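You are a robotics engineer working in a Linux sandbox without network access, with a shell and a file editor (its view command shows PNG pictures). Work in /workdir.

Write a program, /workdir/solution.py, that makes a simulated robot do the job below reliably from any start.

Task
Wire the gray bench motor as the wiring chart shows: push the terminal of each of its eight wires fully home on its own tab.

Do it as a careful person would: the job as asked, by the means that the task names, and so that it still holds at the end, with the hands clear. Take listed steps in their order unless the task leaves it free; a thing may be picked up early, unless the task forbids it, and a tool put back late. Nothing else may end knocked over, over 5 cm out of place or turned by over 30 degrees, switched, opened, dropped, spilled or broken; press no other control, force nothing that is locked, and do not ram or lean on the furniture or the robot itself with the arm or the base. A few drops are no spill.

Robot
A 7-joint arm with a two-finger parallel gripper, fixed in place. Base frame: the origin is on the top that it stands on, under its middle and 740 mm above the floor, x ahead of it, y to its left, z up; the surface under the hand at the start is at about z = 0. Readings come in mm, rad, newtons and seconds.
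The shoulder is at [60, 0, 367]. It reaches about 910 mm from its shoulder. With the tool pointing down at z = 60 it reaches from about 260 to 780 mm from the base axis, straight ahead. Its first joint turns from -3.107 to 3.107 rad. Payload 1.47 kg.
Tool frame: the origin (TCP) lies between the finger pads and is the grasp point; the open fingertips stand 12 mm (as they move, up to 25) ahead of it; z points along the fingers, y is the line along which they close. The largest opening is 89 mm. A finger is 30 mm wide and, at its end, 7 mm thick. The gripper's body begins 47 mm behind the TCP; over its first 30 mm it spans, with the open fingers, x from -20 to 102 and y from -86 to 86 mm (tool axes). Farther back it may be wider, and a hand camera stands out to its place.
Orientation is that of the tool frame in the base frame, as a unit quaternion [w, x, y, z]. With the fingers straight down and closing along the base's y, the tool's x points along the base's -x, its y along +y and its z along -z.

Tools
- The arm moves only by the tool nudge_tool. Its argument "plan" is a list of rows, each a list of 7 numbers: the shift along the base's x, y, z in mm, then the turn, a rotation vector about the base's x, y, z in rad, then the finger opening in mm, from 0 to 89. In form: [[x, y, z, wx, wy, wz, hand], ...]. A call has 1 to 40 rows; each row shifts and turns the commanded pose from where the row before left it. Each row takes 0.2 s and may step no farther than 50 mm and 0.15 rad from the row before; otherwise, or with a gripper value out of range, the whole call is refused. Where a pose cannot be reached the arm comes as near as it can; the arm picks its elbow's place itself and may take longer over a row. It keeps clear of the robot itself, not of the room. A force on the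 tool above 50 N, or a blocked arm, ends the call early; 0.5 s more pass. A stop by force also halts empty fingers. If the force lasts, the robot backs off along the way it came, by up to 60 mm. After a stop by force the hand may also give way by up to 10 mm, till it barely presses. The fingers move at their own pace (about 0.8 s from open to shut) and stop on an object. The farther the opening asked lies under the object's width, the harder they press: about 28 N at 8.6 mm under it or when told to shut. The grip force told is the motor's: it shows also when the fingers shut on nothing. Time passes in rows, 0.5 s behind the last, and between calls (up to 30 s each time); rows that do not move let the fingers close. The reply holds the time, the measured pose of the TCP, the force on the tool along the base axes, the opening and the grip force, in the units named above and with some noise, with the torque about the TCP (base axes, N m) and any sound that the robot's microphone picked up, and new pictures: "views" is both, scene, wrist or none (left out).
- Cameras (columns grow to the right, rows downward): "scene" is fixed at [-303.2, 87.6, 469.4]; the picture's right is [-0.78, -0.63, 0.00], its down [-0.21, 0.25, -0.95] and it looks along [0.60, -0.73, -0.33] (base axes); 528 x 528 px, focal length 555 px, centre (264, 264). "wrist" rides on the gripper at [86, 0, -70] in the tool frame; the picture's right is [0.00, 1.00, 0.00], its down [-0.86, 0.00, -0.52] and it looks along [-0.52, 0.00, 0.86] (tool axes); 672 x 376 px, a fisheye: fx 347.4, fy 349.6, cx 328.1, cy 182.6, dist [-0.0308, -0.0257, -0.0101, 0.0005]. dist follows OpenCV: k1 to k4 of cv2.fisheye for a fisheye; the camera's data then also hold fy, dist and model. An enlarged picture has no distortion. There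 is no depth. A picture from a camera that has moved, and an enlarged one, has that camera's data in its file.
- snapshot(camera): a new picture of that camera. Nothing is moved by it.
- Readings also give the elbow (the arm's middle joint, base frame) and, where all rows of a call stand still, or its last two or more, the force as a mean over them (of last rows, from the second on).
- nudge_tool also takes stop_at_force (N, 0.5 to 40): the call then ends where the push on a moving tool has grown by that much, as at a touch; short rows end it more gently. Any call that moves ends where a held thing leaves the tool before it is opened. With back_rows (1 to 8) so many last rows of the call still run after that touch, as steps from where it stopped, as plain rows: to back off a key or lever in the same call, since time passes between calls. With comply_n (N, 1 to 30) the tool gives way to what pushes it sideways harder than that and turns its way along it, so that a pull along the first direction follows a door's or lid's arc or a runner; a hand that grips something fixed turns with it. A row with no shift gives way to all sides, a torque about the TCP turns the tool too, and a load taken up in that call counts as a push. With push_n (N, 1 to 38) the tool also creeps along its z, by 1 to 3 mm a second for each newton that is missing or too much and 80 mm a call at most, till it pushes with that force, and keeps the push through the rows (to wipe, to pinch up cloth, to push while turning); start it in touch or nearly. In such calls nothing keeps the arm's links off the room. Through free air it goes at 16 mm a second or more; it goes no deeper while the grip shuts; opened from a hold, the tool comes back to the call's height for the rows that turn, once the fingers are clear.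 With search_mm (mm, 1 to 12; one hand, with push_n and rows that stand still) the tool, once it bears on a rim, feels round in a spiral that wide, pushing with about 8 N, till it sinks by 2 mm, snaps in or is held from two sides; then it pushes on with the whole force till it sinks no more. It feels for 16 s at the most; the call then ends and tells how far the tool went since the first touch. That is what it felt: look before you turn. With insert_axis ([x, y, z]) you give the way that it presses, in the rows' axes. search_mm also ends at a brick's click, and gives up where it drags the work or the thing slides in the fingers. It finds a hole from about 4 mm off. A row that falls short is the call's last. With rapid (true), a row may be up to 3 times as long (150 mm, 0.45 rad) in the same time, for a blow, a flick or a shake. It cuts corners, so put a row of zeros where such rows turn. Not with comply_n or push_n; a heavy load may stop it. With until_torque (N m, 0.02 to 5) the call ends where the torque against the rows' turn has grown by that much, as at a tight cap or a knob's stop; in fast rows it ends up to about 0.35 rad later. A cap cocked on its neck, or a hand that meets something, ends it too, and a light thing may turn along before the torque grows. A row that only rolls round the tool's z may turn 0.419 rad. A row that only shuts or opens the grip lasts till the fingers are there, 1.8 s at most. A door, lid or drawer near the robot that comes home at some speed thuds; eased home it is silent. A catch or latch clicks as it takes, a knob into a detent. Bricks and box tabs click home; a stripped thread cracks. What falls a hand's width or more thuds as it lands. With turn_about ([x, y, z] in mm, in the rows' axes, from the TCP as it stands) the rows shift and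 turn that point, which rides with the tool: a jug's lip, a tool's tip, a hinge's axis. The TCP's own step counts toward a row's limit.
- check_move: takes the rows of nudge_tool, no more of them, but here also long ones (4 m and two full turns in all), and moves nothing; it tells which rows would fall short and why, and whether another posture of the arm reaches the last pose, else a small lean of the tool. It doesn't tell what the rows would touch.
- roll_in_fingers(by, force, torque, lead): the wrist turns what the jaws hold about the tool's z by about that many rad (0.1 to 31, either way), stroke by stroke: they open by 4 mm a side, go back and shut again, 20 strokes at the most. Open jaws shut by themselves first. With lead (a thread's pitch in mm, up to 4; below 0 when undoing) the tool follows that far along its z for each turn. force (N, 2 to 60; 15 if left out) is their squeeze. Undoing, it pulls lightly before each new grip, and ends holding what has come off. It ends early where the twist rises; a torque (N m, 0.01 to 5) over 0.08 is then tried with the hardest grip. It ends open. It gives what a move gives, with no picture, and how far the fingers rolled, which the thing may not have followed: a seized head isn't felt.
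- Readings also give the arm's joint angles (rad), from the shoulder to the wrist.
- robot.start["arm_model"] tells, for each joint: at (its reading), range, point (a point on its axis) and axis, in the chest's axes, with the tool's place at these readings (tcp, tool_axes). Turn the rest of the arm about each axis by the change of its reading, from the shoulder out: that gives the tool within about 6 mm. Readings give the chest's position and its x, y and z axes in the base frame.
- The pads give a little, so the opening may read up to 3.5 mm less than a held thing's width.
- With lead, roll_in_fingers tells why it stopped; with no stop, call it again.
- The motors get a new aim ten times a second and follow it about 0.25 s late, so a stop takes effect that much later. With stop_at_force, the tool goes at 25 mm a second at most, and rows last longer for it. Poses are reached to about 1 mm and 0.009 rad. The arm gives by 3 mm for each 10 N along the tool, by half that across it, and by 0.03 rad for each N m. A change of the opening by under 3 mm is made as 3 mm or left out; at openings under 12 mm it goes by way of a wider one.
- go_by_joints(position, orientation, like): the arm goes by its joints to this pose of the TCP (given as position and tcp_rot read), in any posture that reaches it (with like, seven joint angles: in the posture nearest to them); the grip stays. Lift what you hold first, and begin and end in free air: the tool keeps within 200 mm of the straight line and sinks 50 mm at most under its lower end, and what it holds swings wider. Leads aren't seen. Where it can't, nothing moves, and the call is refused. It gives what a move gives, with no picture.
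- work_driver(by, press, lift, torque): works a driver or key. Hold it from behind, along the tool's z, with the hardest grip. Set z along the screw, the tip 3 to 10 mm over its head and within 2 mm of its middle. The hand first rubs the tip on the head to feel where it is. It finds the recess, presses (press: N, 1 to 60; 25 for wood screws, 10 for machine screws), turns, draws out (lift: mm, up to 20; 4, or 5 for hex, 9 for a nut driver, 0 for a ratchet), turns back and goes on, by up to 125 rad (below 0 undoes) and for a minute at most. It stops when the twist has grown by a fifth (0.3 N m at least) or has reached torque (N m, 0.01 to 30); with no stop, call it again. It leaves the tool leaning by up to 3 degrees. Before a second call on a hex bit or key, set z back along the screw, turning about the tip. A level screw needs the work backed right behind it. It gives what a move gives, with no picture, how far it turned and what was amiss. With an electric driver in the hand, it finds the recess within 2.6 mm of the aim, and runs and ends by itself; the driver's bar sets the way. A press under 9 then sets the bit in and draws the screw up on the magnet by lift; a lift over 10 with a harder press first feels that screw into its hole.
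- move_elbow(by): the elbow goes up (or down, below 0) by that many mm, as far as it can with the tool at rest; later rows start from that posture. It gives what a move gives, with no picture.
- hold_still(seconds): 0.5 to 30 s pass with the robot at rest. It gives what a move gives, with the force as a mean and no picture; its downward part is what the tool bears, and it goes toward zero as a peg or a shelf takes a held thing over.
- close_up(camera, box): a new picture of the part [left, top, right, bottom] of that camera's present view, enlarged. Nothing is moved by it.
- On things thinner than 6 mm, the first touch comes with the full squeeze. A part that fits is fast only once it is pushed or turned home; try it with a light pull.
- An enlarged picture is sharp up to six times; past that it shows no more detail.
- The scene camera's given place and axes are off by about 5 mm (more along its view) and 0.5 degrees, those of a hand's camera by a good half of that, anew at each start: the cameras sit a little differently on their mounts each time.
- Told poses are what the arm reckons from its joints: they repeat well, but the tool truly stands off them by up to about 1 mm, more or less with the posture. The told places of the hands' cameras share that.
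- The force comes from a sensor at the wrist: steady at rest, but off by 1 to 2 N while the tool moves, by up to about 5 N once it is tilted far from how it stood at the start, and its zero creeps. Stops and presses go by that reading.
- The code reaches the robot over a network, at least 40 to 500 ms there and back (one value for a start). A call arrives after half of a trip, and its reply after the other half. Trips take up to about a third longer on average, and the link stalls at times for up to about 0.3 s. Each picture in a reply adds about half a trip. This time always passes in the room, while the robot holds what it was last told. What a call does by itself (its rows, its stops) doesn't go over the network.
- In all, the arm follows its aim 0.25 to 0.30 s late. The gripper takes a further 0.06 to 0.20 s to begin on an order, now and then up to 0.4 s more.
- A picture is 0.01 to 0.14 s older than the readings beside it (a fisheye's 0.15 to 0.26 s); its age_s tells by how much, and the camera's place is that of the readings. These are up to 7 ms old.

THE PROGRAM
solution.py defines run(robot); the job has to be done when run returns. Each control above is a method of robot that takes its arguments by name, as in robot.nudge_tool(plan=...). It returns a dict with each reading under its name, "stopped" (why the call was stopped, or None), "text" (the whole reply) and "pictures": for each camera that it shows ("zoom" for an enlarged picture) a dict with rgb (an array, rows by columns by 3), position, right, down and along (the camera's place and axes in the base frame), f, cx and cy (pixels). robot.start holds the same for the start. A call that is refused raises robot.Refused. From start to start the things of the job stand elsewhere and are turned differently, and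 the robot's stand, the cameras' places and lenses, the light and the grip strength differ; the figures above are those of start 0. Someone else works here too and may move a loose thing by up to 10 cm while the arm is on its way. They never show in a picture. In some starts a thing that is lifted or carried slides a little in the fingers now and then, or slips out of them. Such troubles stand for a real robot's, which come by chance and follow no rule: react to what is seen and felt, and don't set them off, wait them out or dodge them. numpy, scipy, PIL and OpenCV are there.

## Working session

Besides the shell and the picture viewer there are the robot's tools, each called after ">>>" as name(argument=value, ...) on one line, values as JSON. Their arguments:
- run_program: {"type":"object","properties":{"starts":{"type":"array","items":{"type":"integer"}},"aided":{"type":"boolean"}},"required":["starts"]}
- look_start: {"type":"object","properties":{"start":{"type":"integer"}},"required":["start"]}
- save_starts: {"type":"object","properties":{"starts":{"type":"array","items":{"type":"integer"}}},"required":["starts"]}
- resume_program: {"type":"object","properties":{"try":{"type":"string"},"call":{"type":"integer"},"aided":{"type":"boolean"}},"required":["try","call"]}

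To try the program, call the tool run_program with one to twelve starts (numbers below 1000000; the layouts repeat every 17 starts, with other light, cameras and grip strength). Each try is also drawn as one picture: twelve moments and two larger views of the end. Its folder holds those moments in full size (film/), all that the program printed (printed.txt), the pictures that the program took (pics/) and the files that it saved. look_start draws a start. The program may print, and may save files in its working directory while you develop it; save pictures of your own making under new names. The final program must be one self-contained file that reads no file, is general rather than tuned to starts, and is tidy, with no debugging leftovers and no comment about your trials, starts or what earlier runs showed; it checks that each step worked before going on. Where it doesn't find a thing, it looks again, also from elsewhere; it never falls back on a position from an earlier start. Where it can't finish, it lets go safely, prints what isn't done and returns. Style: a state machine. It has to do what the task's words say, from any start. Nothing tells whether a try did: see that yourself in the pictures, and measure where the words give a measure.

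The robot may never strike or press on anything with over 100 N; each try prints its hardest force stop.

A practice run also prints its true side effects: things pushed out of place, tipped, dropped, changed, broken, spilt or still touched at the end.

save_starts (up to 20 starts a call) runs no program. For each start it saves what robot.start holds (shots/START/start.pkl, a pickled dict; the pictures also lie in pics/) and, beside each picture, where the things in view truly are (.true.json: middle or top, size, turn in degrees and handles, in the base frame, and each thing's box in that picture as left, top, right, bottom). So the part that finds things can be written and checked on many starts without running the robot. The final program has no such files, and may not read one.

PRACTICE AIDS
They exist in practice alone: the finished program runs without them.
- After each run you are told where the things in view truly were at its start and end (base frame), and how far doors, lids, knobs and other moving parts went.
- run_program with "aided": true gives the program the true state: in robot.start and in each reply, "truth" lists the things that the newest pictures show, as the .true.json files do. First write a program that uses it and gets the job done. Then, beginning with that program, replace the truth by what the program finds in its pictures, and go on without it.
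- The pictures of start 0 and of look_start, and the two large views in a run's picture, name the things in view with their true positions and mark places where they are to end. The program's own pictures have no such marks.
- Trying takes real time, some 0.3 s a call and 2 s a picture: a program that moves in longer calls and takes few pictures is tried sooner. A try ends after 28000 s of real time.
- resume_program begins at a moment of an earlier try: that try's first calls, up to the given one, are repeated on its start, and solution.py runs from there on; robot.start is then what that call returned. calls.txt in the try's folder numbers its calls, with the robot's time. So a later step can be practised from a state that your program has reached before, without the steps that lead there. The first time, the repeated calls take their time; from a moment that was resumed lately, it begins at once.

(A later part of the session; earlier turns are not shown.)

>>> run_program(starts=[74767,191746,143128,431218,539596,291713,441212,622795,130609,656425,294794,31612])

```text
start 74767: the program ran to its end; ended at 763 s after 468 calls; force stops 0; side effects: none; picture: runs/054_start74767/film.png
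truly, at the start (base frame, mm): white motor wire middle [323.0, -388.0, 12.0]; white spade terminal middle [294.0, -432.0, 3.0], turned 176.0 degrees; black motor wire middle [305.0, -372.0, 9.0]; black spade terminal middle [263.0, -431.0, 3.0], turned 178.0 degrees; green motor wire middle [266.0, -381.0, 8.0]; green spade terminal middle [190.0, -475.0, 3.0], turned 176.0 degrees; red motor wire middle [339.0, -614.0, 19.0]; red spade terminal middle [314.0, -597.0, 3.0], turned 7.0 degrees; orange motor wire middle [317.0, -619.0, 10.0]; orange spade terminal middle [285.0, -575.0, 3.0], turned 0.0 degrees; brown motor wire middle [297.0, -629.0, 8.0]; brown spade terminal middle [249.0, -565.0, 3.0], turned 2.0 degrees; blue motor wire middle [279.0, -653.0, 7.0]; blue spade terminal middle [219.0, -589.0, 3.0], turned -5.0 degrees; yellow motor wire middle [262.0, -652.0, 6.0]; yellow spade terminal middle [175.0, -553.0, 3.0], turned 2.0 degrees
truly, at the end (base frame, mm): white motor wire middle [310.0, -446.0, 63.0]; white spade terminal middle [346.0, -478.0, 98.0], turned -90.0 degrees; black motor wire middle [301.0, -422.0, 46.0]; black spade terminal middle [346.0, -448.0, 98.0], turned -90.0 degrees; green motor wire middle [293.0, -468.0, 37.0]; green spade terminal middle [346.0, -540.0, 98.0], turned -90.0 degrees; red motor wire middle [315.0, -549.0, 45.0]; red spade terminal middle [346.0, -521.0, 56.0], turned -90.0 degrees; orange motor wire middle [305.0, -574.0, 33.0]; orange spade terminal middle [346.0, -551.0, 56.0], turned -90.0 degrees; brown motor wire middle [297.0, -543.0, 24.0]; brown spade terminal middle [346.0, -491.0, 56.0], turned -90.0 degrees; blue motor wire middle [294.0, -567.0, 36.0]; blue spade terminal middle [346.0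, -508.0, 98.0], turned -90.0 degrees; yellow motor wire middle [277.0, -548.0, 17.0]; yellow spade terminal middle [346.0, -461.0, 56.0], turned -90.0 degrees
All eight terminals are home.

start 191746: the program ran to its end; ended at 861 s after 513 calls; force stops 0; side effects: none; picture: runs/054_start191746/film.png
truly, at the start (base frame, mm): white motor wire middle [322.0, -444.0, 12.0]; white spade terminal middle [299.0, -493.0, 3.0], turned 179.0 degrees; black motor wire middle [298.0, -415.0, 9.0]; black spade terminal middle [243.0, -461.0, 3.0], turned -173.0 degrees; green motor wire middle [272.0, -396.0, 8.0]; green spade terminal middle [189.0, -453.0, 3.0], turned -173.0 degrees; red motor wire middle [329.0, -663.0, 16.0]; red spade terminal middle [302.0, -644.0, 3.0], turned 4.0 degrees; orange motor wire middle [312.0, -655.0, 10.0]; orange spade terminal middle [288.0, -595.0, 3.0], turned -8.0 degrees; brown motor wire middle [300.0, -694.0, 8.0]; brown spade terminal middle [247.0, -652.0, 3.0], turned 5.0 degrees; blue motor wire middle [279.0, -681.0, 8.0]; blue spade terminal middle [229.0, -589.0, 3.0], turned -3.0 degrees; yellow motor wire middle [255.0, -709.0, 6.0]; yellow spade terminal middle [152.0, -624.0, 3.0], turned 3.0 degrees
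truly, at the end (base frame, mm): white motor wire middle [310.0, -496.0, 61.0]; white spade terminal middle [346.0, -528.0, 98.0], turned -90.0 degrees; black motor wire middle [302.0, -465.0, 50.0]; black spade terminal middle [346.0, -498.0, 98.0], turned -90.0 degrees; green motor wire middle [293.0, -519.0, 39.0]; green spade terminal middle [346.0, -590.0, 98.0], turned -90.0 degrees; red motor wire middle [316.0, -598.0, 42.0]; red spade terminal middle [346.0, -571.0, 56.0], turned -90.0 degrees; orange motor wire middle [309.0, -624.0, 25.0]; orange spade terminal middle [346.0, -601.0, 56.0], turned -90.0 degrees; brown motor wire middle [295.0, -594.0, 29.0]; brown spade terminal middle [346.0, -541.0, 56.0], turned -90.0 degrees; blue motor wire middle [294.0, -620.0, 36.0]; blue spade terminal middle [346.0, -558.0, 98.0], turned -90.0 degrees; yellow motor wire middle [278.0, -598.0, 17.0]; yellow spade terminal middle [346.0, -511.0, 56.0], turned -90.0 degrees
All eight terminals are home.

start 143128: the program ran to its end; ended at 681 s after 436 calls; force stops 0; side effects: none; picture: runs/054_start143128/film.png
truly, at the start (base frame, mm): white motor wire middle [320.0, -346.0, 12.0]; white spade terminal middle [302.0, -396.0, 3.0], turned -174.0 degrees; black motor wire middle [296.0, -340.0, 9.0]; black spade terminal middle [258.0, -416.0, 3.0], turned -178.0 degrees; green motor wire middle [276.0, -297.0, 8.0]; green spade terminal middle [196.0, -358.0, 3.0], turned 173.0 degrees; red motor wire middle [324.0, -561.0, 16.0]; red spade terminal middle [300.0, -552.0, 3.0], turned -6.0 degrees; orange motor wire middle [318.0, -559.0, 10.0]; orange spade terminal middle [279.0, -502.0, 3.0], turned 5.0 degrees; brown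 motor wire middle [298.0, -587.0, 9.0]; brown spade terminal middle [246.0, -533.0, 3.0], turned -2.0 degrees; blue motor wire middle [279.0, -596.0, 7.0]; blue spade terminal middle [217.0, -522.0, 3.0], turned 2.0 degrees; yellow motor wire middle [260.0, -597.0, 6.0]; yellow spade terminal middle [180.0, -495.0, 3.0], turned -7.0 degrees
truly, at the end (base frame, mm): white motor wire middle [310.0, -397.0, 60.0]; white spade terminal middle [346.0, -428.0, 98.0], turned -90.0 degrees; black motor wire middle [303.0, -373.0, 43.0]; black spade terminal middle [346.0, -398.0, 98.0], turned -90.0 degrees; green motor wire middle [293.0, -422.0, 38.0]; green spade terminal middle [346.0, -490.0, 98.0], turned -90.0 degrees; red motor wire middle [315.0, -496.0, 48.0]; red spade terminal middle [346.0, -471.0, 56.0], turned -90.0 degrees; orange motor wire middle [312.0, -530.0, 25.0]; orange spade terminal middle [346.0, -501.0, 56.0], turned -90.0 degrees; brown motor wire middle [296.0, -500.0, 31.0]; brown spade terminal middle [346.0, -441.0, 56.0], turned -90.0 degrees; blue motor wire middle [294.0, -519.0, 37.0]; blue spade terminal middle [346.0, -458.0, 98.0], turned -90.0 degrees; yellow motor wire middle [278.0, -498.0, 17.0]; yellow spade terminal middle [346.0, -411.0, 56.0], turned -90.0 degrees
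All eight terminals are home.

start 431218: the program ran to its end; ended at 853 s after 498 calls; force stops 0; side effects: none; picture: runs/054_start431218/film.png
truly, at the start (base frame, mm): white motor wire middle [275.0, -340.0, 12.0]; white spade terminal middle [254.0, -385.0, 3.0], turned -180.0 degrees; black motor wire middle [246.0, -323.0, 9.0]; black spade terminal middle [186.0, -381.0, 3.0], turned 175.0 degrees; green motor wire middle [213.0, -314.0, 8.0]; green spade terminal middle [120.0, -386.0, 3.0], turned -172.0 degrees; red motor wire middle [278.0, -553.0, 14.0]; red spade terminal middle [257.0, -519.0, 3.0], turned 4.0 degrees; orange motor wire middle [265.0, -574.0, 10.0]; orange spade terminal middle [225.0, -539.0, 3.0], turned -3.0 degrees; brown motor wire middle [247.0, -588.0, 8.0]; brown spade terminal middle [194.0, -537.0, 3.0], turned 1.0 degrees; blue motor wire middle [232.0, -584.0, 7.0]; blue spade terminal middle [174.0, -494.0, 3.0], turned -1.0 degrees; yellow motor wire middle [207.0, -607.0, 6.0]; yellow spade terminal middle [115.0, -517.0, 3.0], turned -1.0 degrees
truly, at the end (base frame, mm): white motor wire middle [260.0, -396.0, 63.0]; white spade terminal middle [296.0, -428.0, 98.0], turned -90.0 degrees; black motor wire middle [253.0, -368.0, 46.0]; black spade terminal middle [296.0, -398.0, 98.0], turned -90.0 degrees; green motor wire middle [244.0, -412.0, 39.0]; green spade terminal middle [296.0, -490.0, 98.0], turned -90.0 degrees; red motor wire middle [265.0, -499.0, 42.0]; red spade terminal middle [296.0, -471.0, 56.0], turned -90.0 degrees; orange motor wire middle [256.0, -527.0, 34.0]; orange spade terminal middle [296.0, -501.0, 56.0], turned -90.0 degrees; brown motor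 wire middle [247.0, -491.0, 24.0]; brown spade terminal middle [296.0, -441.0, 56.0], turned -90.0 degrees; blue motor wire middle [244.0, -522.0, 36.0]; blue spade terminal middle [296.0, -458.0, 98.0], turned -90.0 degrees; yellow motor wire middle [228.0, -497.0, 17.0]; yellow spade terminal middle [296.0, -411.0, 56.0], turned -90.0 degrees
All eight terminals are home.

start 539596: the program ran to its end; ended at 896 s after 535 calls; force stops 0; side effects: none; picture: runs/054_start539596/film.png
truly, at the start (base frame, mm): white motor wire middle [282.0, -393.0, 12.0]; white spade terminal middle [272.0, -442.0, 3.0], turned 176.0 degrees; black motor wire middle [250.0, -372.0, 9.0]; black spade terminal middle [199.0, -431.0, 3.0], turned 177.0 degrees; green motor wire middle [224.0, -368.0, 8.0]; green spade terminal middle [152.0, -454.0, 3.0], turned -179.0 degrees; red motor wire middle [272.0, -578.0, 12.0]; red spade terminal middle [276.0, -530.0, 3.0], turned 4.0 degrees; orange motor wire middle [259.0, -607.0, 10.0]; orange spade terminal middle [233.0, -550.0, 3.0], turned -6.0 degrees; brown motor wire middle [248.0, -635.0, 8.0]; brown spade terminal middle [203.0, -579.0, 3.0], turned -4.0 degrees; blue motor wire middle [231.0, -634.0, 7.0]; blue spade terminal middle [174.0, -546.0, 3.0], turned 4.0 degrees; yellow motor wire middle [210.0, -657.0, 6.0]; yellow spade terminal middle [128.0, -567.0, 3.0], turned -8.0 degrees
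truly, at the end (base frame, mm): white motor wire middle [261.0, -448.0, 60.0]; white spade terminal middle [296.0, -478.0, 98.0], turned -90.0 degrees; black motor wire middle [252.0, -420.0, 47.0]; black spade terminal middle [296.0, -448.0, 98.0], turned -90.0 degrees; green motor wire middle [243.0, -468.0, 38.0]; green spade terminal middle [296.0, -540.0, 98.0], turned -90.0 degrees; red motor wire middle [269.0, -551.0, 35.0]; red spade terminal middle [296.0, -521.0, 56.0], turned -90.0 degrees; orange motor wire middle [257.0, -571.0, 27.0]; orange spade terminal middle [296.0, -551.0, 56.0], turned -90.0 degrees; brown motor wire middle [248.0, -548.0, 24.0]; brown spade terminal middle [296.0, -491.0, 56.0], turned -90.0 degrees; blue motor wire middle [244.0, -569.0, 35.0]; blue spade terminal middle [296.0, -508.0, 98.0], turned -90.0 degrees; yellow motor wire middle [228.0, -545.0, 17.0]; yellow spade terminal middle [296.0, -461.0, 56.0], turned -90.0 degrees
All eight terminals are home.

start 291713: the program ran to its end; ended at 882 s after 500 calls; force stops 0; side effects: none; picture: runs/054_start291713/film.png
truly, at the start (base frame, mm): white motor wire middle [313.0, 222.0, 12.0]; white spade terminal middle [374.0, 225.0, 3.0], turned -88.0 degrees; black motor wire middle [294.0, 192.0, 9.0]; black spade terminal middle [373.0, 151.0, 3.0], turned -86.0 degrees; green motor wire middle [272.0, 158.0, 8.0]; green spade terminal middle [351.0, 71.0, 3.0], turned -86.0 degrees; red motor wire middle [487.0, 217.0, 13.0]; red spade terminal middle [440.0, 204.0, 3.0], turned 94.0 degrees; orange motor wire middle [504.0, 204.0, 10.0]; orange spade terminal middle [446.0, 171.0, 3.0], turned 85.0 degrees; brown motor wire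 middle [522.0, 192.0, 8.0]; brown spade terminal middle [453.0, 143.0, 3.0], turned 87.0 degrees; blue motor wire middle [554.0, 179.0, 7.0]; blue spade terminal middle [491.0, 115.0, 3.0], turned 94.0 degrees; yellow motor wire middle [541.0, 150.0, 7.0]; yellow spade terminal middle [436.0, 71.0, 3.0], turned 88.0 degrees
truly, at the end (base frame, mm): white motor wire middle [350.0, 213.0, 55.0]; white spade terminal middle [378.0, 245.0, 98.0], turned 0.0 degrees; black motor wire middle [322.0, 204.0, 42.0]; black spade terminal middle [348.0, 245.0, 98.0], turned 0.0 degrees; green motor wire middle [358.0, 196.0, 38.0]; green spade terminal middle [440.0, 245.0, 98.0], turned 0.0 degrees; red motor wire middle [451.0, 215.0, 42.0]; red spade terminal middle [421.0, 245.0, 56.0], turned 0.0 degrees; orange motor wire middle [476.0, 207.0, 31.0]; orange spade terminal middle [451.0, 245.0, 56.0], turned 0.0 degrees; brown motor wire middle [447.0, 197.0, 23.0]; brown spade terminal middle [391.0, 245.0, 56.0], turned 0.0 degrees; blue motor wire middle [465.0, 193.0, 36.0]; blue spade terminal middle [408.0, 245.0, 98.0], turned 0.0 degrees; yellow motor wire middle [443.0, 177.0, 17.0]; yellow spade terminal middle [361.0, 245.0, 56.0], turned 0.0 degrees
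All eight terminals are home.

start 441212: the program ran to its end; ended at 1091 s after 562 calls; force stops 0; side effects: none; picture: runs/054_start441212/film.png
truly, at the start (base frame, mm): white motor wire middle [405.0, 221.0, 12.0]; white spade terminal middle [462.0, 218.0, 3.0], turned -83.0 degrees; black motor wire middle [365.0, 204.0, 9.0]; black spade terminal middle [415.0, 166.0, 3.0], turned -91.0 degrees; green motor wire middle [364.0, 176.0, 8.0]; green spade terminal middle [449.0, 102.0, 3.0], turned -93.0 degrees; red motor wire middle [613.0, 236.0, 18.0]; red spade terminal middle [590.0, 218.0, 3.0], turned 83.0 degrees; orange motor wire middle [616.0, 215.0, 10.0]; orange spade terminal middle [567.0, 186.0, 3.0], turned 89.0 degrees; brown motor wire middle [640.0, 197.0, 8.0]; brown spade terminal middle [594.0, 150.0, 3.0], turned 85.0 degrees; blue motor wire middle [636.0, 181.0, 7.0]; blue spade terminal middle [548.0, 116.0, 3.0], turned 96.0 degrees; yellow motor wire middle [642.0, 154.0, 6.0]; yellow spade terminal middle [539.0, 59.0, 3.0], turned 82.0 degrees
truly, at the end (base frame, mm): white motor wire middle [448.0, 211.0, 59.0]; white spade terminal middle [478.0, 245.0, 98.0], turned 0.0 degrees; black motor wire middle [425.0, 199.0, 52.0]; black spade terminal middle [448.0, 245.0, 98.0], turned 0.0 degrees; green motor wire middle [470.0, 192.0, 36.0]; green spade terminal middle [540.0, 245.0, 98.0], turned 0.0 degrees; red motor wire middle [550.0, 214.0, 44.0]; red spade terminal middle [521.0, 245.0, 56.0], turned 0.0 degrees; orange motor wire middle [575.0, 205.0, 32.0]; orange spade terminal middle [551.0, 245.0, 56.0], turned 0.0 degrees; brown motor wire middle [539.0, 197.0, 25.0]; brown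 spade terminal middle [491.0, 245.0, 56.0], turned 0.0 degrees; blue motor wire middle [574.0, 196.0, 36.0]; blue spade terminal middle [508.0, 245.0, 98.0], turned 0.0 degrees; yellow motor wire middle [553.0, 179.0, 18.0]; yellow spade terminal middle [461.0, 245.0, 56.0], turned 0.0 degrees
All eight terminals are home.

start 622795: the program ran to its end; ended at 795 s after 472 calls; force stops 0; side effects: none; picture: runs/054_start622795/film.png
truly, at the start (base frame, mm): white motor wire middle [225.0, -399.0, 12.0]; white spade terminal middle [210.0, -454.0, 3.0], turned 175.0 degrees; black motor wire middle [198.0, -386.0, 9.0]; black spade terminal middle [158.0, -458.0, 3.0], turned -179.0 degrees; green motor wire middle [160.0, -368.0, 8.0]; green spade terminal middle [70.0, -444.0, 3.0], turned 180.0 degrees; red motor wire middle [234.0, -612.0, 17.0]; red spade terminal middle [210.0, -589.0, 3.0], turned 0.0 degrees; orange motor wire middle [209.0, -605.0, 10.0]; orange spade terminal middle [176.0, -545.0, 3.0], turned -1.0 degrees; brown motor wire middle [192.0, -615.0, 8.0]; brown spade terminal middle [145.0, -538.0, 3.0], turned 6.0 degrees; blue motor wire middle [184.0, -657.0, 7.0]; blue spade terminal middle [123.0, -596.0, 3.0], turned 8.0 degrees; yellow motor wire middle [161.0, -667.0, 6.0]; yellow spade terminal middle [72.0, -587.0, 3.0], turned 7.0 degrees
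truly, at the end (base frame, mm): white motor wire middle [211.0, -448.0, 59.0]; white spade terminal middle [246.0, -478.0, 98.0], turned -90.0 degrees; black motor wire middle [203.0, -423.0, 44.0]; black spade terminal middle [246.0, -448.0, 98.0], turned -90.0 degrees; green motor wire middle [193.0, -467.0, 39.0]; green spade terminal middle [246.0, -540.0, 98.0], turned -90.0 degrees; red motor wire middle [215.0, -552.0, 44.0]; red spade terminal middle [246.0, -521.0, 56.0], turned -90.0 degrees; orange motor wire middle [208.0, -578.0, 29.0]; orange spade terminal middle [246.0, -551.0, 56.0], turned -90.0 degrees; brown motor wire middle [198.0, -546.0, 23.0]; brown spade terminal middle [246.0, -491.0, 56.0], turned -89.0 degrees; blue motor wire middle [193.0, -563.0, 36.0]; blue spade terminal middle [246.0, -508.0, 98.0], turned -90.0 degrees; yellow motor wire middle [177.0, -541.0, 16.0]; yellow spade terminal middle [246.0, -461.0, 56.0], turned -90.0 degrees
All eight terminals are home.

start 130609: the program ran to its end; ended at 882 s after 535 calls; force stops 0; side effects: none; picture: runs/054_start130609/film.png
truly, at the start (base frame, mm): white motor wire middle [319.0, -406.0, 12.0]; white spade terminal middle [313.0, -465.0, 3.0], turned -174.0 degrees; black motor wire middle [292.0, -382.0, 9.0]; black spade terminal middle [239.0, -449.0, 3.0], turned -178.0 degrees; green motor wire middle [266.0, -374.0, 7.0]; green spade terminal middle [191.0, -461.0, 3.0], turned -175.0 degrees; red motor wire middle [341.0, -612.0, 21.0]; red spade terminal middle [335.0, -584.0, 3.0], turned 0.0 degrees; orange motor wire middle [314.0, -611.0, 10.0]; orange spade terminal middle [280.0, -557.0, 3.0], turned 5.0 degrees; brown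 motor wire middle [294.0, -618.0, 8.0]; brown spade terminal middle [249.0, -544.0, 3.0], turned 0.0 degrees; blue motor wire middle [281.0, -655.0, 7.0]; blue spade terminal middle [222.0, -593.0, 3.0], turned 3.0 degrees; yellow motor wire middle [253.0, -637.0, 7.0]; yellow spade terminal middle [183.0, -527.0, 3.0], turned 2.0 degrees
truly, at the end (base frame, mm): white motor wire middle [312.0, -448.0, 59.0]; white spade terminal middle [346.0, -478.0, 98.0], turned -90.0 degrees; black motor wire middle [303.0, -419.0, 45.0]; black spade terminal middle [346.0, -448.0, 98.0], turned -90.0 degrees; green motor wire middle [294.0, -466.0, 39.0]; green spade terminal middle [346.0, -540.0, 98.0], turned -90.0 degrees; red motor wire middle [322.0, -549.0, 41.0]; red spade terminal middle [346.0, -521.0, 56.0], turned -90.0 degrees; orange motor wire middle [309.0, -574.0, 26.0]; orange spade terminal middle [346.0, -551.0, 56.0], turned -89.0 degrees; brown motor wire middle [301.0, -552.0, 22.0]; brown spade terminal middle [346.0, -491.0, 56.0], turned -90.0 degrees; blue motor wire middle [292.0, -562.0, 37.0]; blue spade terminal middle [346.0, -508.0, 98.0], turned -90.0 degrees; yellow motor wire middle [276.0, -541.0, 16.0]; yellow spade terminal middle [346.0, -461.0, 56.0], turned -90.0 degrees
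All eight terminals are home.

start 656425: the program ran to its end; ended at 839 s after 532 calls; force stops 0; side effects: none; picture: runs/054_start656425/film.png
truly, at the start (base frame, mm): white motor wire middle [258.0, -361.0, 12.0]; white spade terminal middle [231.0, -422.0, 3.0], turned 178.0 degrees; black motor wire middle [252.0, -317.0, 9.0]; black spade terminal middle [208.0, -370.0, 3.0], turned -173.0 degrees; green motor wire middle [226.0, -306.0, 8.0]; green spade terminal middle [159.0, -380.0, 3.0], turned 179.0 degrees; red motor wire middle [293.0, -564.0, 22.0]; red spade terminal middle [284.0, -538.0, 3.0], turned 4.0 degrees; orange motor wire middle [260.0, -549.0, 10.0]; orange spade terminal middle [227.0, -483.0, 3.0], turned -6.0 degrees; brown motor wire middle [250.0, -587.0, 8.0]; brown spade terminal middle [208.0, -535.0, 3.0], turned 2.0 degrees; blue motor wire middle [230.0, -589.0, 7.0]; blue spade terminal middle [166.0, -504.0, 3.0], turned 4.0 degrees; yellow motor wire middle [203.0, -600.0, 6.0]; yellow spade terminal middle [104.0, -506.0, 3.0], turned -2.0 degrees
truly, at the end (base frame, mm): white motor wire middle [261.0, -397.0, 59.0]; white spade terminal middle [296.0, -428.0, 98.0], turned -90.0 degrees; black motor wire middle [251.0, -368.0, 50.0]; black spade terminal middle [296.0, -398.0, 98.0], turned -90.0 degrees; green motor wire middle [243.0, -424.0, 37.0]; green spade terminal middle [296.0, -490.0, 98.0], turned -90.0 degrees; red motor wire middle [268.0, -497.0, 43.0]; red spade terminal middle [296.0, -471.0, 56.0], turned -90.0 degrees; orange motor wire middle [264.0, -530.0, 24.0]; orange spade terminal middle [296.0, -501.0, 56.0], turned -90.0 degrees; brown motor wire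 middle [247.0, -498.0, 29.0]; brown spade terminal middle [296.0, -441.0, 56.0], turned -90.0 degrees; blue motor wire middle [246.0, -523.0, 36.0]; blue spade terminal middle [296.0, -458.0, 98.0], turned -90.0 degrees; yellow motor wire middle [230.0, -499.0, 17.0]; yellow spade terminal middle [296.0, -411.0, 56.0], turned -90.0 degrees
All eight terminals are home.

start 294794: the program ran to its end; ended at 823 s after 525 calls; force stops 0; side effects: none; picture: runs/054_start294794/film.png
truly, at the start (base frame, mm): white motor wire middle [330.0, -341.0, 12.0]; white spade terminal middle [325.0, -389.0, 3.0], turned -180.0 degrees; black motor wire middle [298.0, -331.0, 9.0]; black spade terminal middle [253.0, -400.0, 3.0], turned -175.0 degrees; green motor wire middle [277.0, -312.0, 8.0]; green spade terminal middle [212.0, -394.0, 3.0], turned -179.0 degrees; red motor wire middle [318.0, -538.0, 13.0]; red spade terminal middle [311.0, -494.0, 3.0], turned -8.0 degrees; orange motor wire middle [312.0, -564.0, 10.0]; orange spade terminal middle [281.0, -514.0, 3.0], turned -3.0 degrees; brown motor wire middle [294.0, -571.0, 8.0]; brown spade terminal middle [248.0, -500.0, 3.0], turned 5.0 degrees; blue motor wire middle [278.0, -598.0, 7.0]; blue spade terminal middle [217.0, -527.0, 3.0], turned -2.0 degrees; yellow motor wire middle [263.0, -622.0, 6.0]; yellow spade terminal middle [184.0, -547.0, 3.0], turned -5.0 degrees
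truly, at the end (base frame, mm): white motor wire middle [310.0, -399.0, 62.0]; white spade terminal middle [346.0, -428.0, 98.0], turned -90.0 degrees; black motor wire middle [303.0, -369.0, 45.0]; black spade terminal middle [346.0, -398.0, 98.0], turned -90.0 degrees; green motor wire middle [292.0, -418.0, 38.0]; green spade terminal middle [346.0, -490.0, 98.0], turned -90.0 degrees; red motor wire middle [316.0, -499.0, 38.0]; red spade terminal middle [346.0, -471.0, 56.0], turned -90.0 degrees; orange motor wire middle [306.0, -525.0, 31.0]; orange spade terminal middle [346.0, -501.0, 56.0], turned -90.0 degrees; brown motor wire middle [297.0, -495.0, 23.0]; brown spade terminal middle [346.0, -441.0, 56.0], turned -90.0 degrees; blue motor wire middle [292.0, -515.0, 36.0]; blue spade terminal middle [346.0, -458.0, 98.0], turned -90.0 degrees; yellow motor wire middle [278.0, -490.0, 16.0]; yellow spade terminal middle [346.0, -411.0, 56.0], turned -90.0 degrees
The step set_down did not work: stopped in row 13: the held thing left the tool; the commanded pose is now the measured one
All eight terminals are home.

start 31612: the program ran to its end; ended at 840 s after 542 calls; force stops 0; side effects: none; picture: runs/054_start31612/film.png
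truly, at the start (base frame, mm): white motor wire middle [335.0, -434.0, 13.0]; white spade terminal middle [325.0, -474.0, 3.0], turned 179.0 degrees; black motor wire middle [310.0, -411.0, 9.0]; black spade terminal middle [267.0, -456.0, 3.0], turned -175.0 degrees; green motor wire middle [280.0, -394.0, 8.0]; green spade terminal middle [195.0, -451.0, 3.0], turned 178.0 degrees; red motor wire middle [320.0, -630.0, 13.0]; red spade terminal middle [325.0, -583.0, 3.0], turned -8.0 degrees; orange motor wire middle [312.0, -670.0, 10.0]; orange spade terminal middle [274.0, -632.0, 3.0], turned 0.0 degrees; brown motor wire middle [296.0, -667.0, 9.0]; brown spade terminal middle [244.0, -591.0, 3.0], turned -5.0 degrees; blue motor wire middle [285.0, -703.0, 7.0]; blue spade terminal middle [235.0, -635.0, 3.0], turned -2.0 degrees; yellow motor wire middle [256.0, -719.0, 6.0]; yellow spade terminal middle [154.0, -646.0, 3.0], turned -5.0 degrees
truly, at the end (base frame, mm): white motor wire middle [310.0, -500.0, 63.0]; white spade terminal middle [346.0, -528.0, 98.0], turned -90.0 degrees; black motor wire middle [302.0, -467.0, 50.0]; black spade terminal middle [346.0, -498.0, 98.0], turned -90.0 degrees; green motor wire middle [293.0, -519.0, 39.0]; green spade terminal middle [346.0, -590.0, 98.0], turned -90.0 degrees; red motor wire middle [317.0, -599.0, 37.0]; red spade terminal middle [346.0, -571.0, 56.0], turned -90.0 degrees; orange motor wire middle [306.0, -625.0, 34.0]; orange spade terminal middle [346.0, -601.0, 56.0], turned -90.0 degrees; brown motor wire middle [299.0, -605.0, 24.0]; brown spade terminal middle [346.0, -541.0, 56.0], turned -90.0 degrees; blue motor wire middle [294.0, -617.0, 37.0]; blue spade terminal middle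 [346.0, -558.0, 98.0], turned -90.0 degrees; yellow motor wire middle [278.0, -595.0, 17.0]; yellow spade terminal middle [346.0, -511.0, 56.0], turned -90.0 degrees
All eight terminals are home.
```

```bash
cd /workdir; cp solution.py dev/final_054.py; rm -rf dev/src_054; cp -r src dev/src_054; for d in runs/054*; do echo $d $(grep -c "left the tool" $d/calls.txt) $(grep -ci "thud" $d/calls.txt) $(grep -ci "snap" $d/calls.txt); done; head -c 1500 runs/054_start294794/calls.txt; ls runs/054_start294794/pics | tail -8
```

```text
runs/054_start130609 0 0 3
runs/054_start143128 0 0 3
runs/054_start191746 0 0 3
runs/054_start291713 0 0 3
runs/054_start294794 0 0 3
runs/054_start31612 0 0 3
runs/054_start431218 0 0 3
runs/054_start441212 0 0 3
runs/054_start539596 0 0 3
runs/054_start622795 0 0 3
runs/054_start656425 0 0 3
runs/054_start74767 0 0 3
1 0.1 s snapshot
2 0.2 s snapshot
3 0.3 s snapshot
4 1.5 s nudge_tool
5 4.5 s nudge_tool
6 5.5 s hold_still
7 5.6 s close_up
8 7.2 s nudge_tool
9 8.7 s go_by_joints
10 8.7 s check_move
11 10.8 s nudge_tool
12 11.9 s hold_still
13 11.9 s close_up
14 12.2 s check_move
15 13.8 s nudge_tool
16 14.9 s hold_still
17 15.0 s close_up
18 15.3 s check_move
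19 17.9 s nudge_tool
20 19.0 s hold_still
21 19.1 s close_up
22 19.4 s check_move
23 21.1 s nudge_tool
24 22.1 s hold_still
25 22.2 s close_up
26 22.5 s check_move
27 24.1 s nudge_tool
28 25.2 s hold_still
29 25.3 s close_up
30 25.6 s check_move
31 27.5 s nudge_tool
32 28.6 s hold_still
33 28.6 s close_up
34 28.8 s check_move
35 29.6 s nudge_tool
36 30.7 s hold_still
37 30.8 s close_up
38 30.9 s check_move
39 32.0 s nudge_tool
40 33.0 s hold_still
41 33.1 s close_up
42 34.4 s hold_still
43 34.5 s close_up
44 34.6 s check_move
45 37.0 s nudge_tool
46 38.1 s hold_still
47 38.2 s close_up
48 38.5 s check_move
49 41.3 s nudge_tool
50 42.4 s hold_still
51 42.5 s close_up
52 42.6 s check_move
53 44.4 s nudge_tool
54 45.5 s hold_still
55 45.6 s close_up
56 45.7 s check_move
57 47.5 s nudge_tool
58 48.6 s hold_still
59 48.7 s close_up
60 51.9 s check_move
61 53.5 s nudge_tool
62 58.2 s nudge_tool
63 59.2 s hold_still
64 59.3 s close_up
65 61.4 s check_move
66 64.2 s nudge_tool
67 65.3 s hold_still
68 67.3 s nudge_tool
69 68.5 s nudge_tool
70 69.3 s check_move
71 72.5 s nudge_tool
72 73.3 s nudge_tool
73 73.4 s check_move
74 76.6 s nudge_tool549_zoom.json
549_zoom.png
567_zoom.json
567_zoom.png
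571_zoom.json
571_zoom.png
575_zoom.json
575_zoom.png
```

View /workdir/runs/054_start294794/film.png

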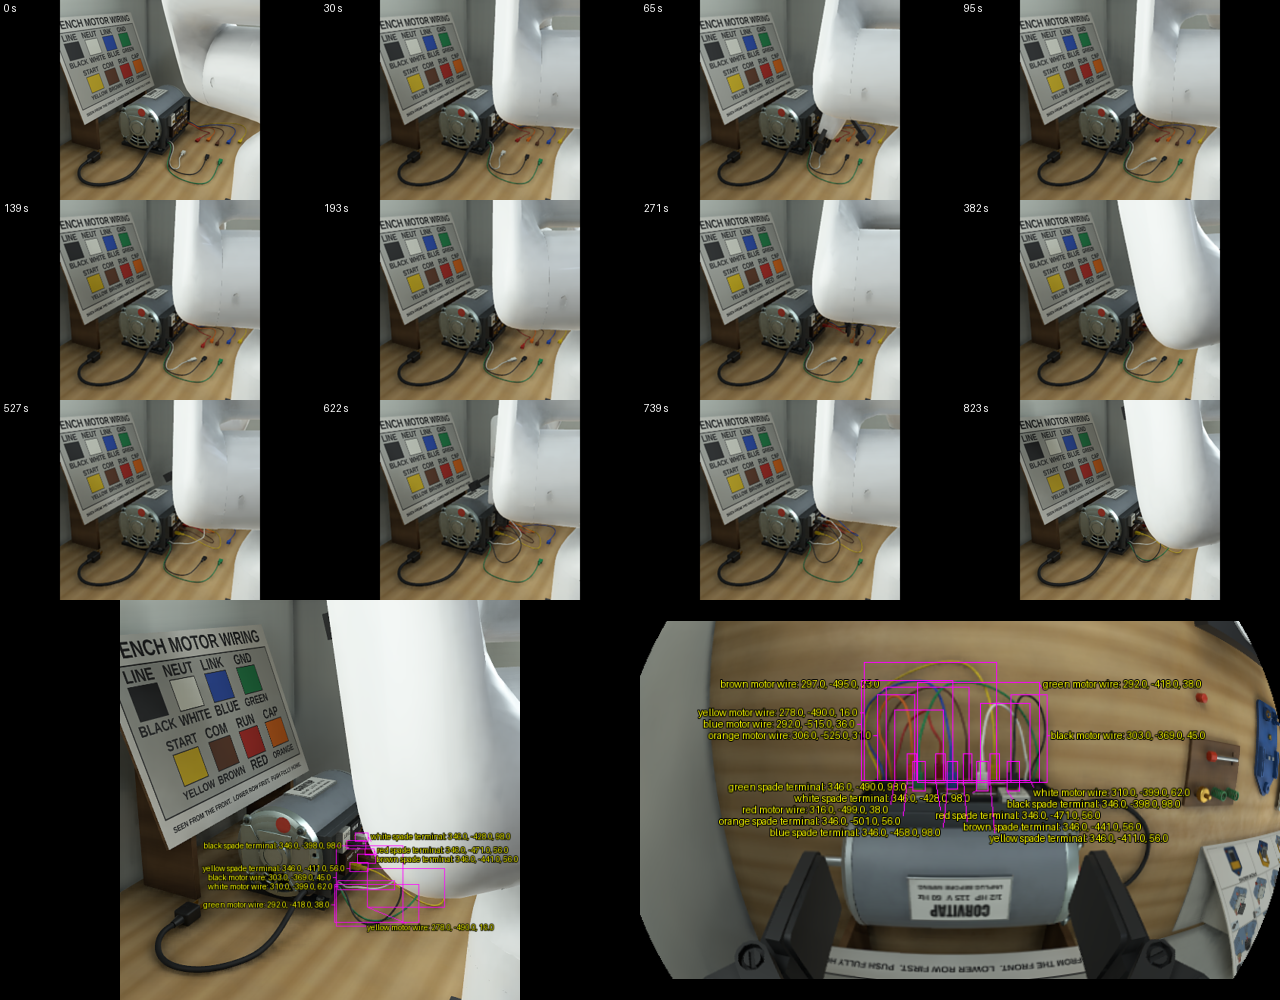

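```bash
cd /workdir; python - <<'E'
import random,glob
used={int(d.split('start')[1]) for d in glob.glob('runs/*_start*')}|{int(d.split('/')[1]) for d in glob.glob('shots/*') if d.split('/')[1].isdigit()}
random.seed(55); out=[]
for L in (2,6,7,8,12,15,4,16,11,12,6,14):
    while True:
        s=random.randrange(1000,999999)
        if s%17==L and s not in used and s not in out: out.append(s); break
print(out)
E
cat runs/054_start441212/pics/$(ls runs/054_start441212/pics | grep json | sed -n 20p)
```

```text
[93808, 567840, 599053, 341555, 325086, 137511, 874858, 590086, 5077, 306607, 219850, 734040]
{"position": [478.7, 96.2, 127.3], "right": [-0.9913, -0.1322, -0.0024], "down": [-0.088, 0.6468, 0.7575], "along": [-0.0986, 0.7511, -0.6529], "f": 1216.9, "cx": 278.2, "cy": 494.3, "age_s": 0.183}
```

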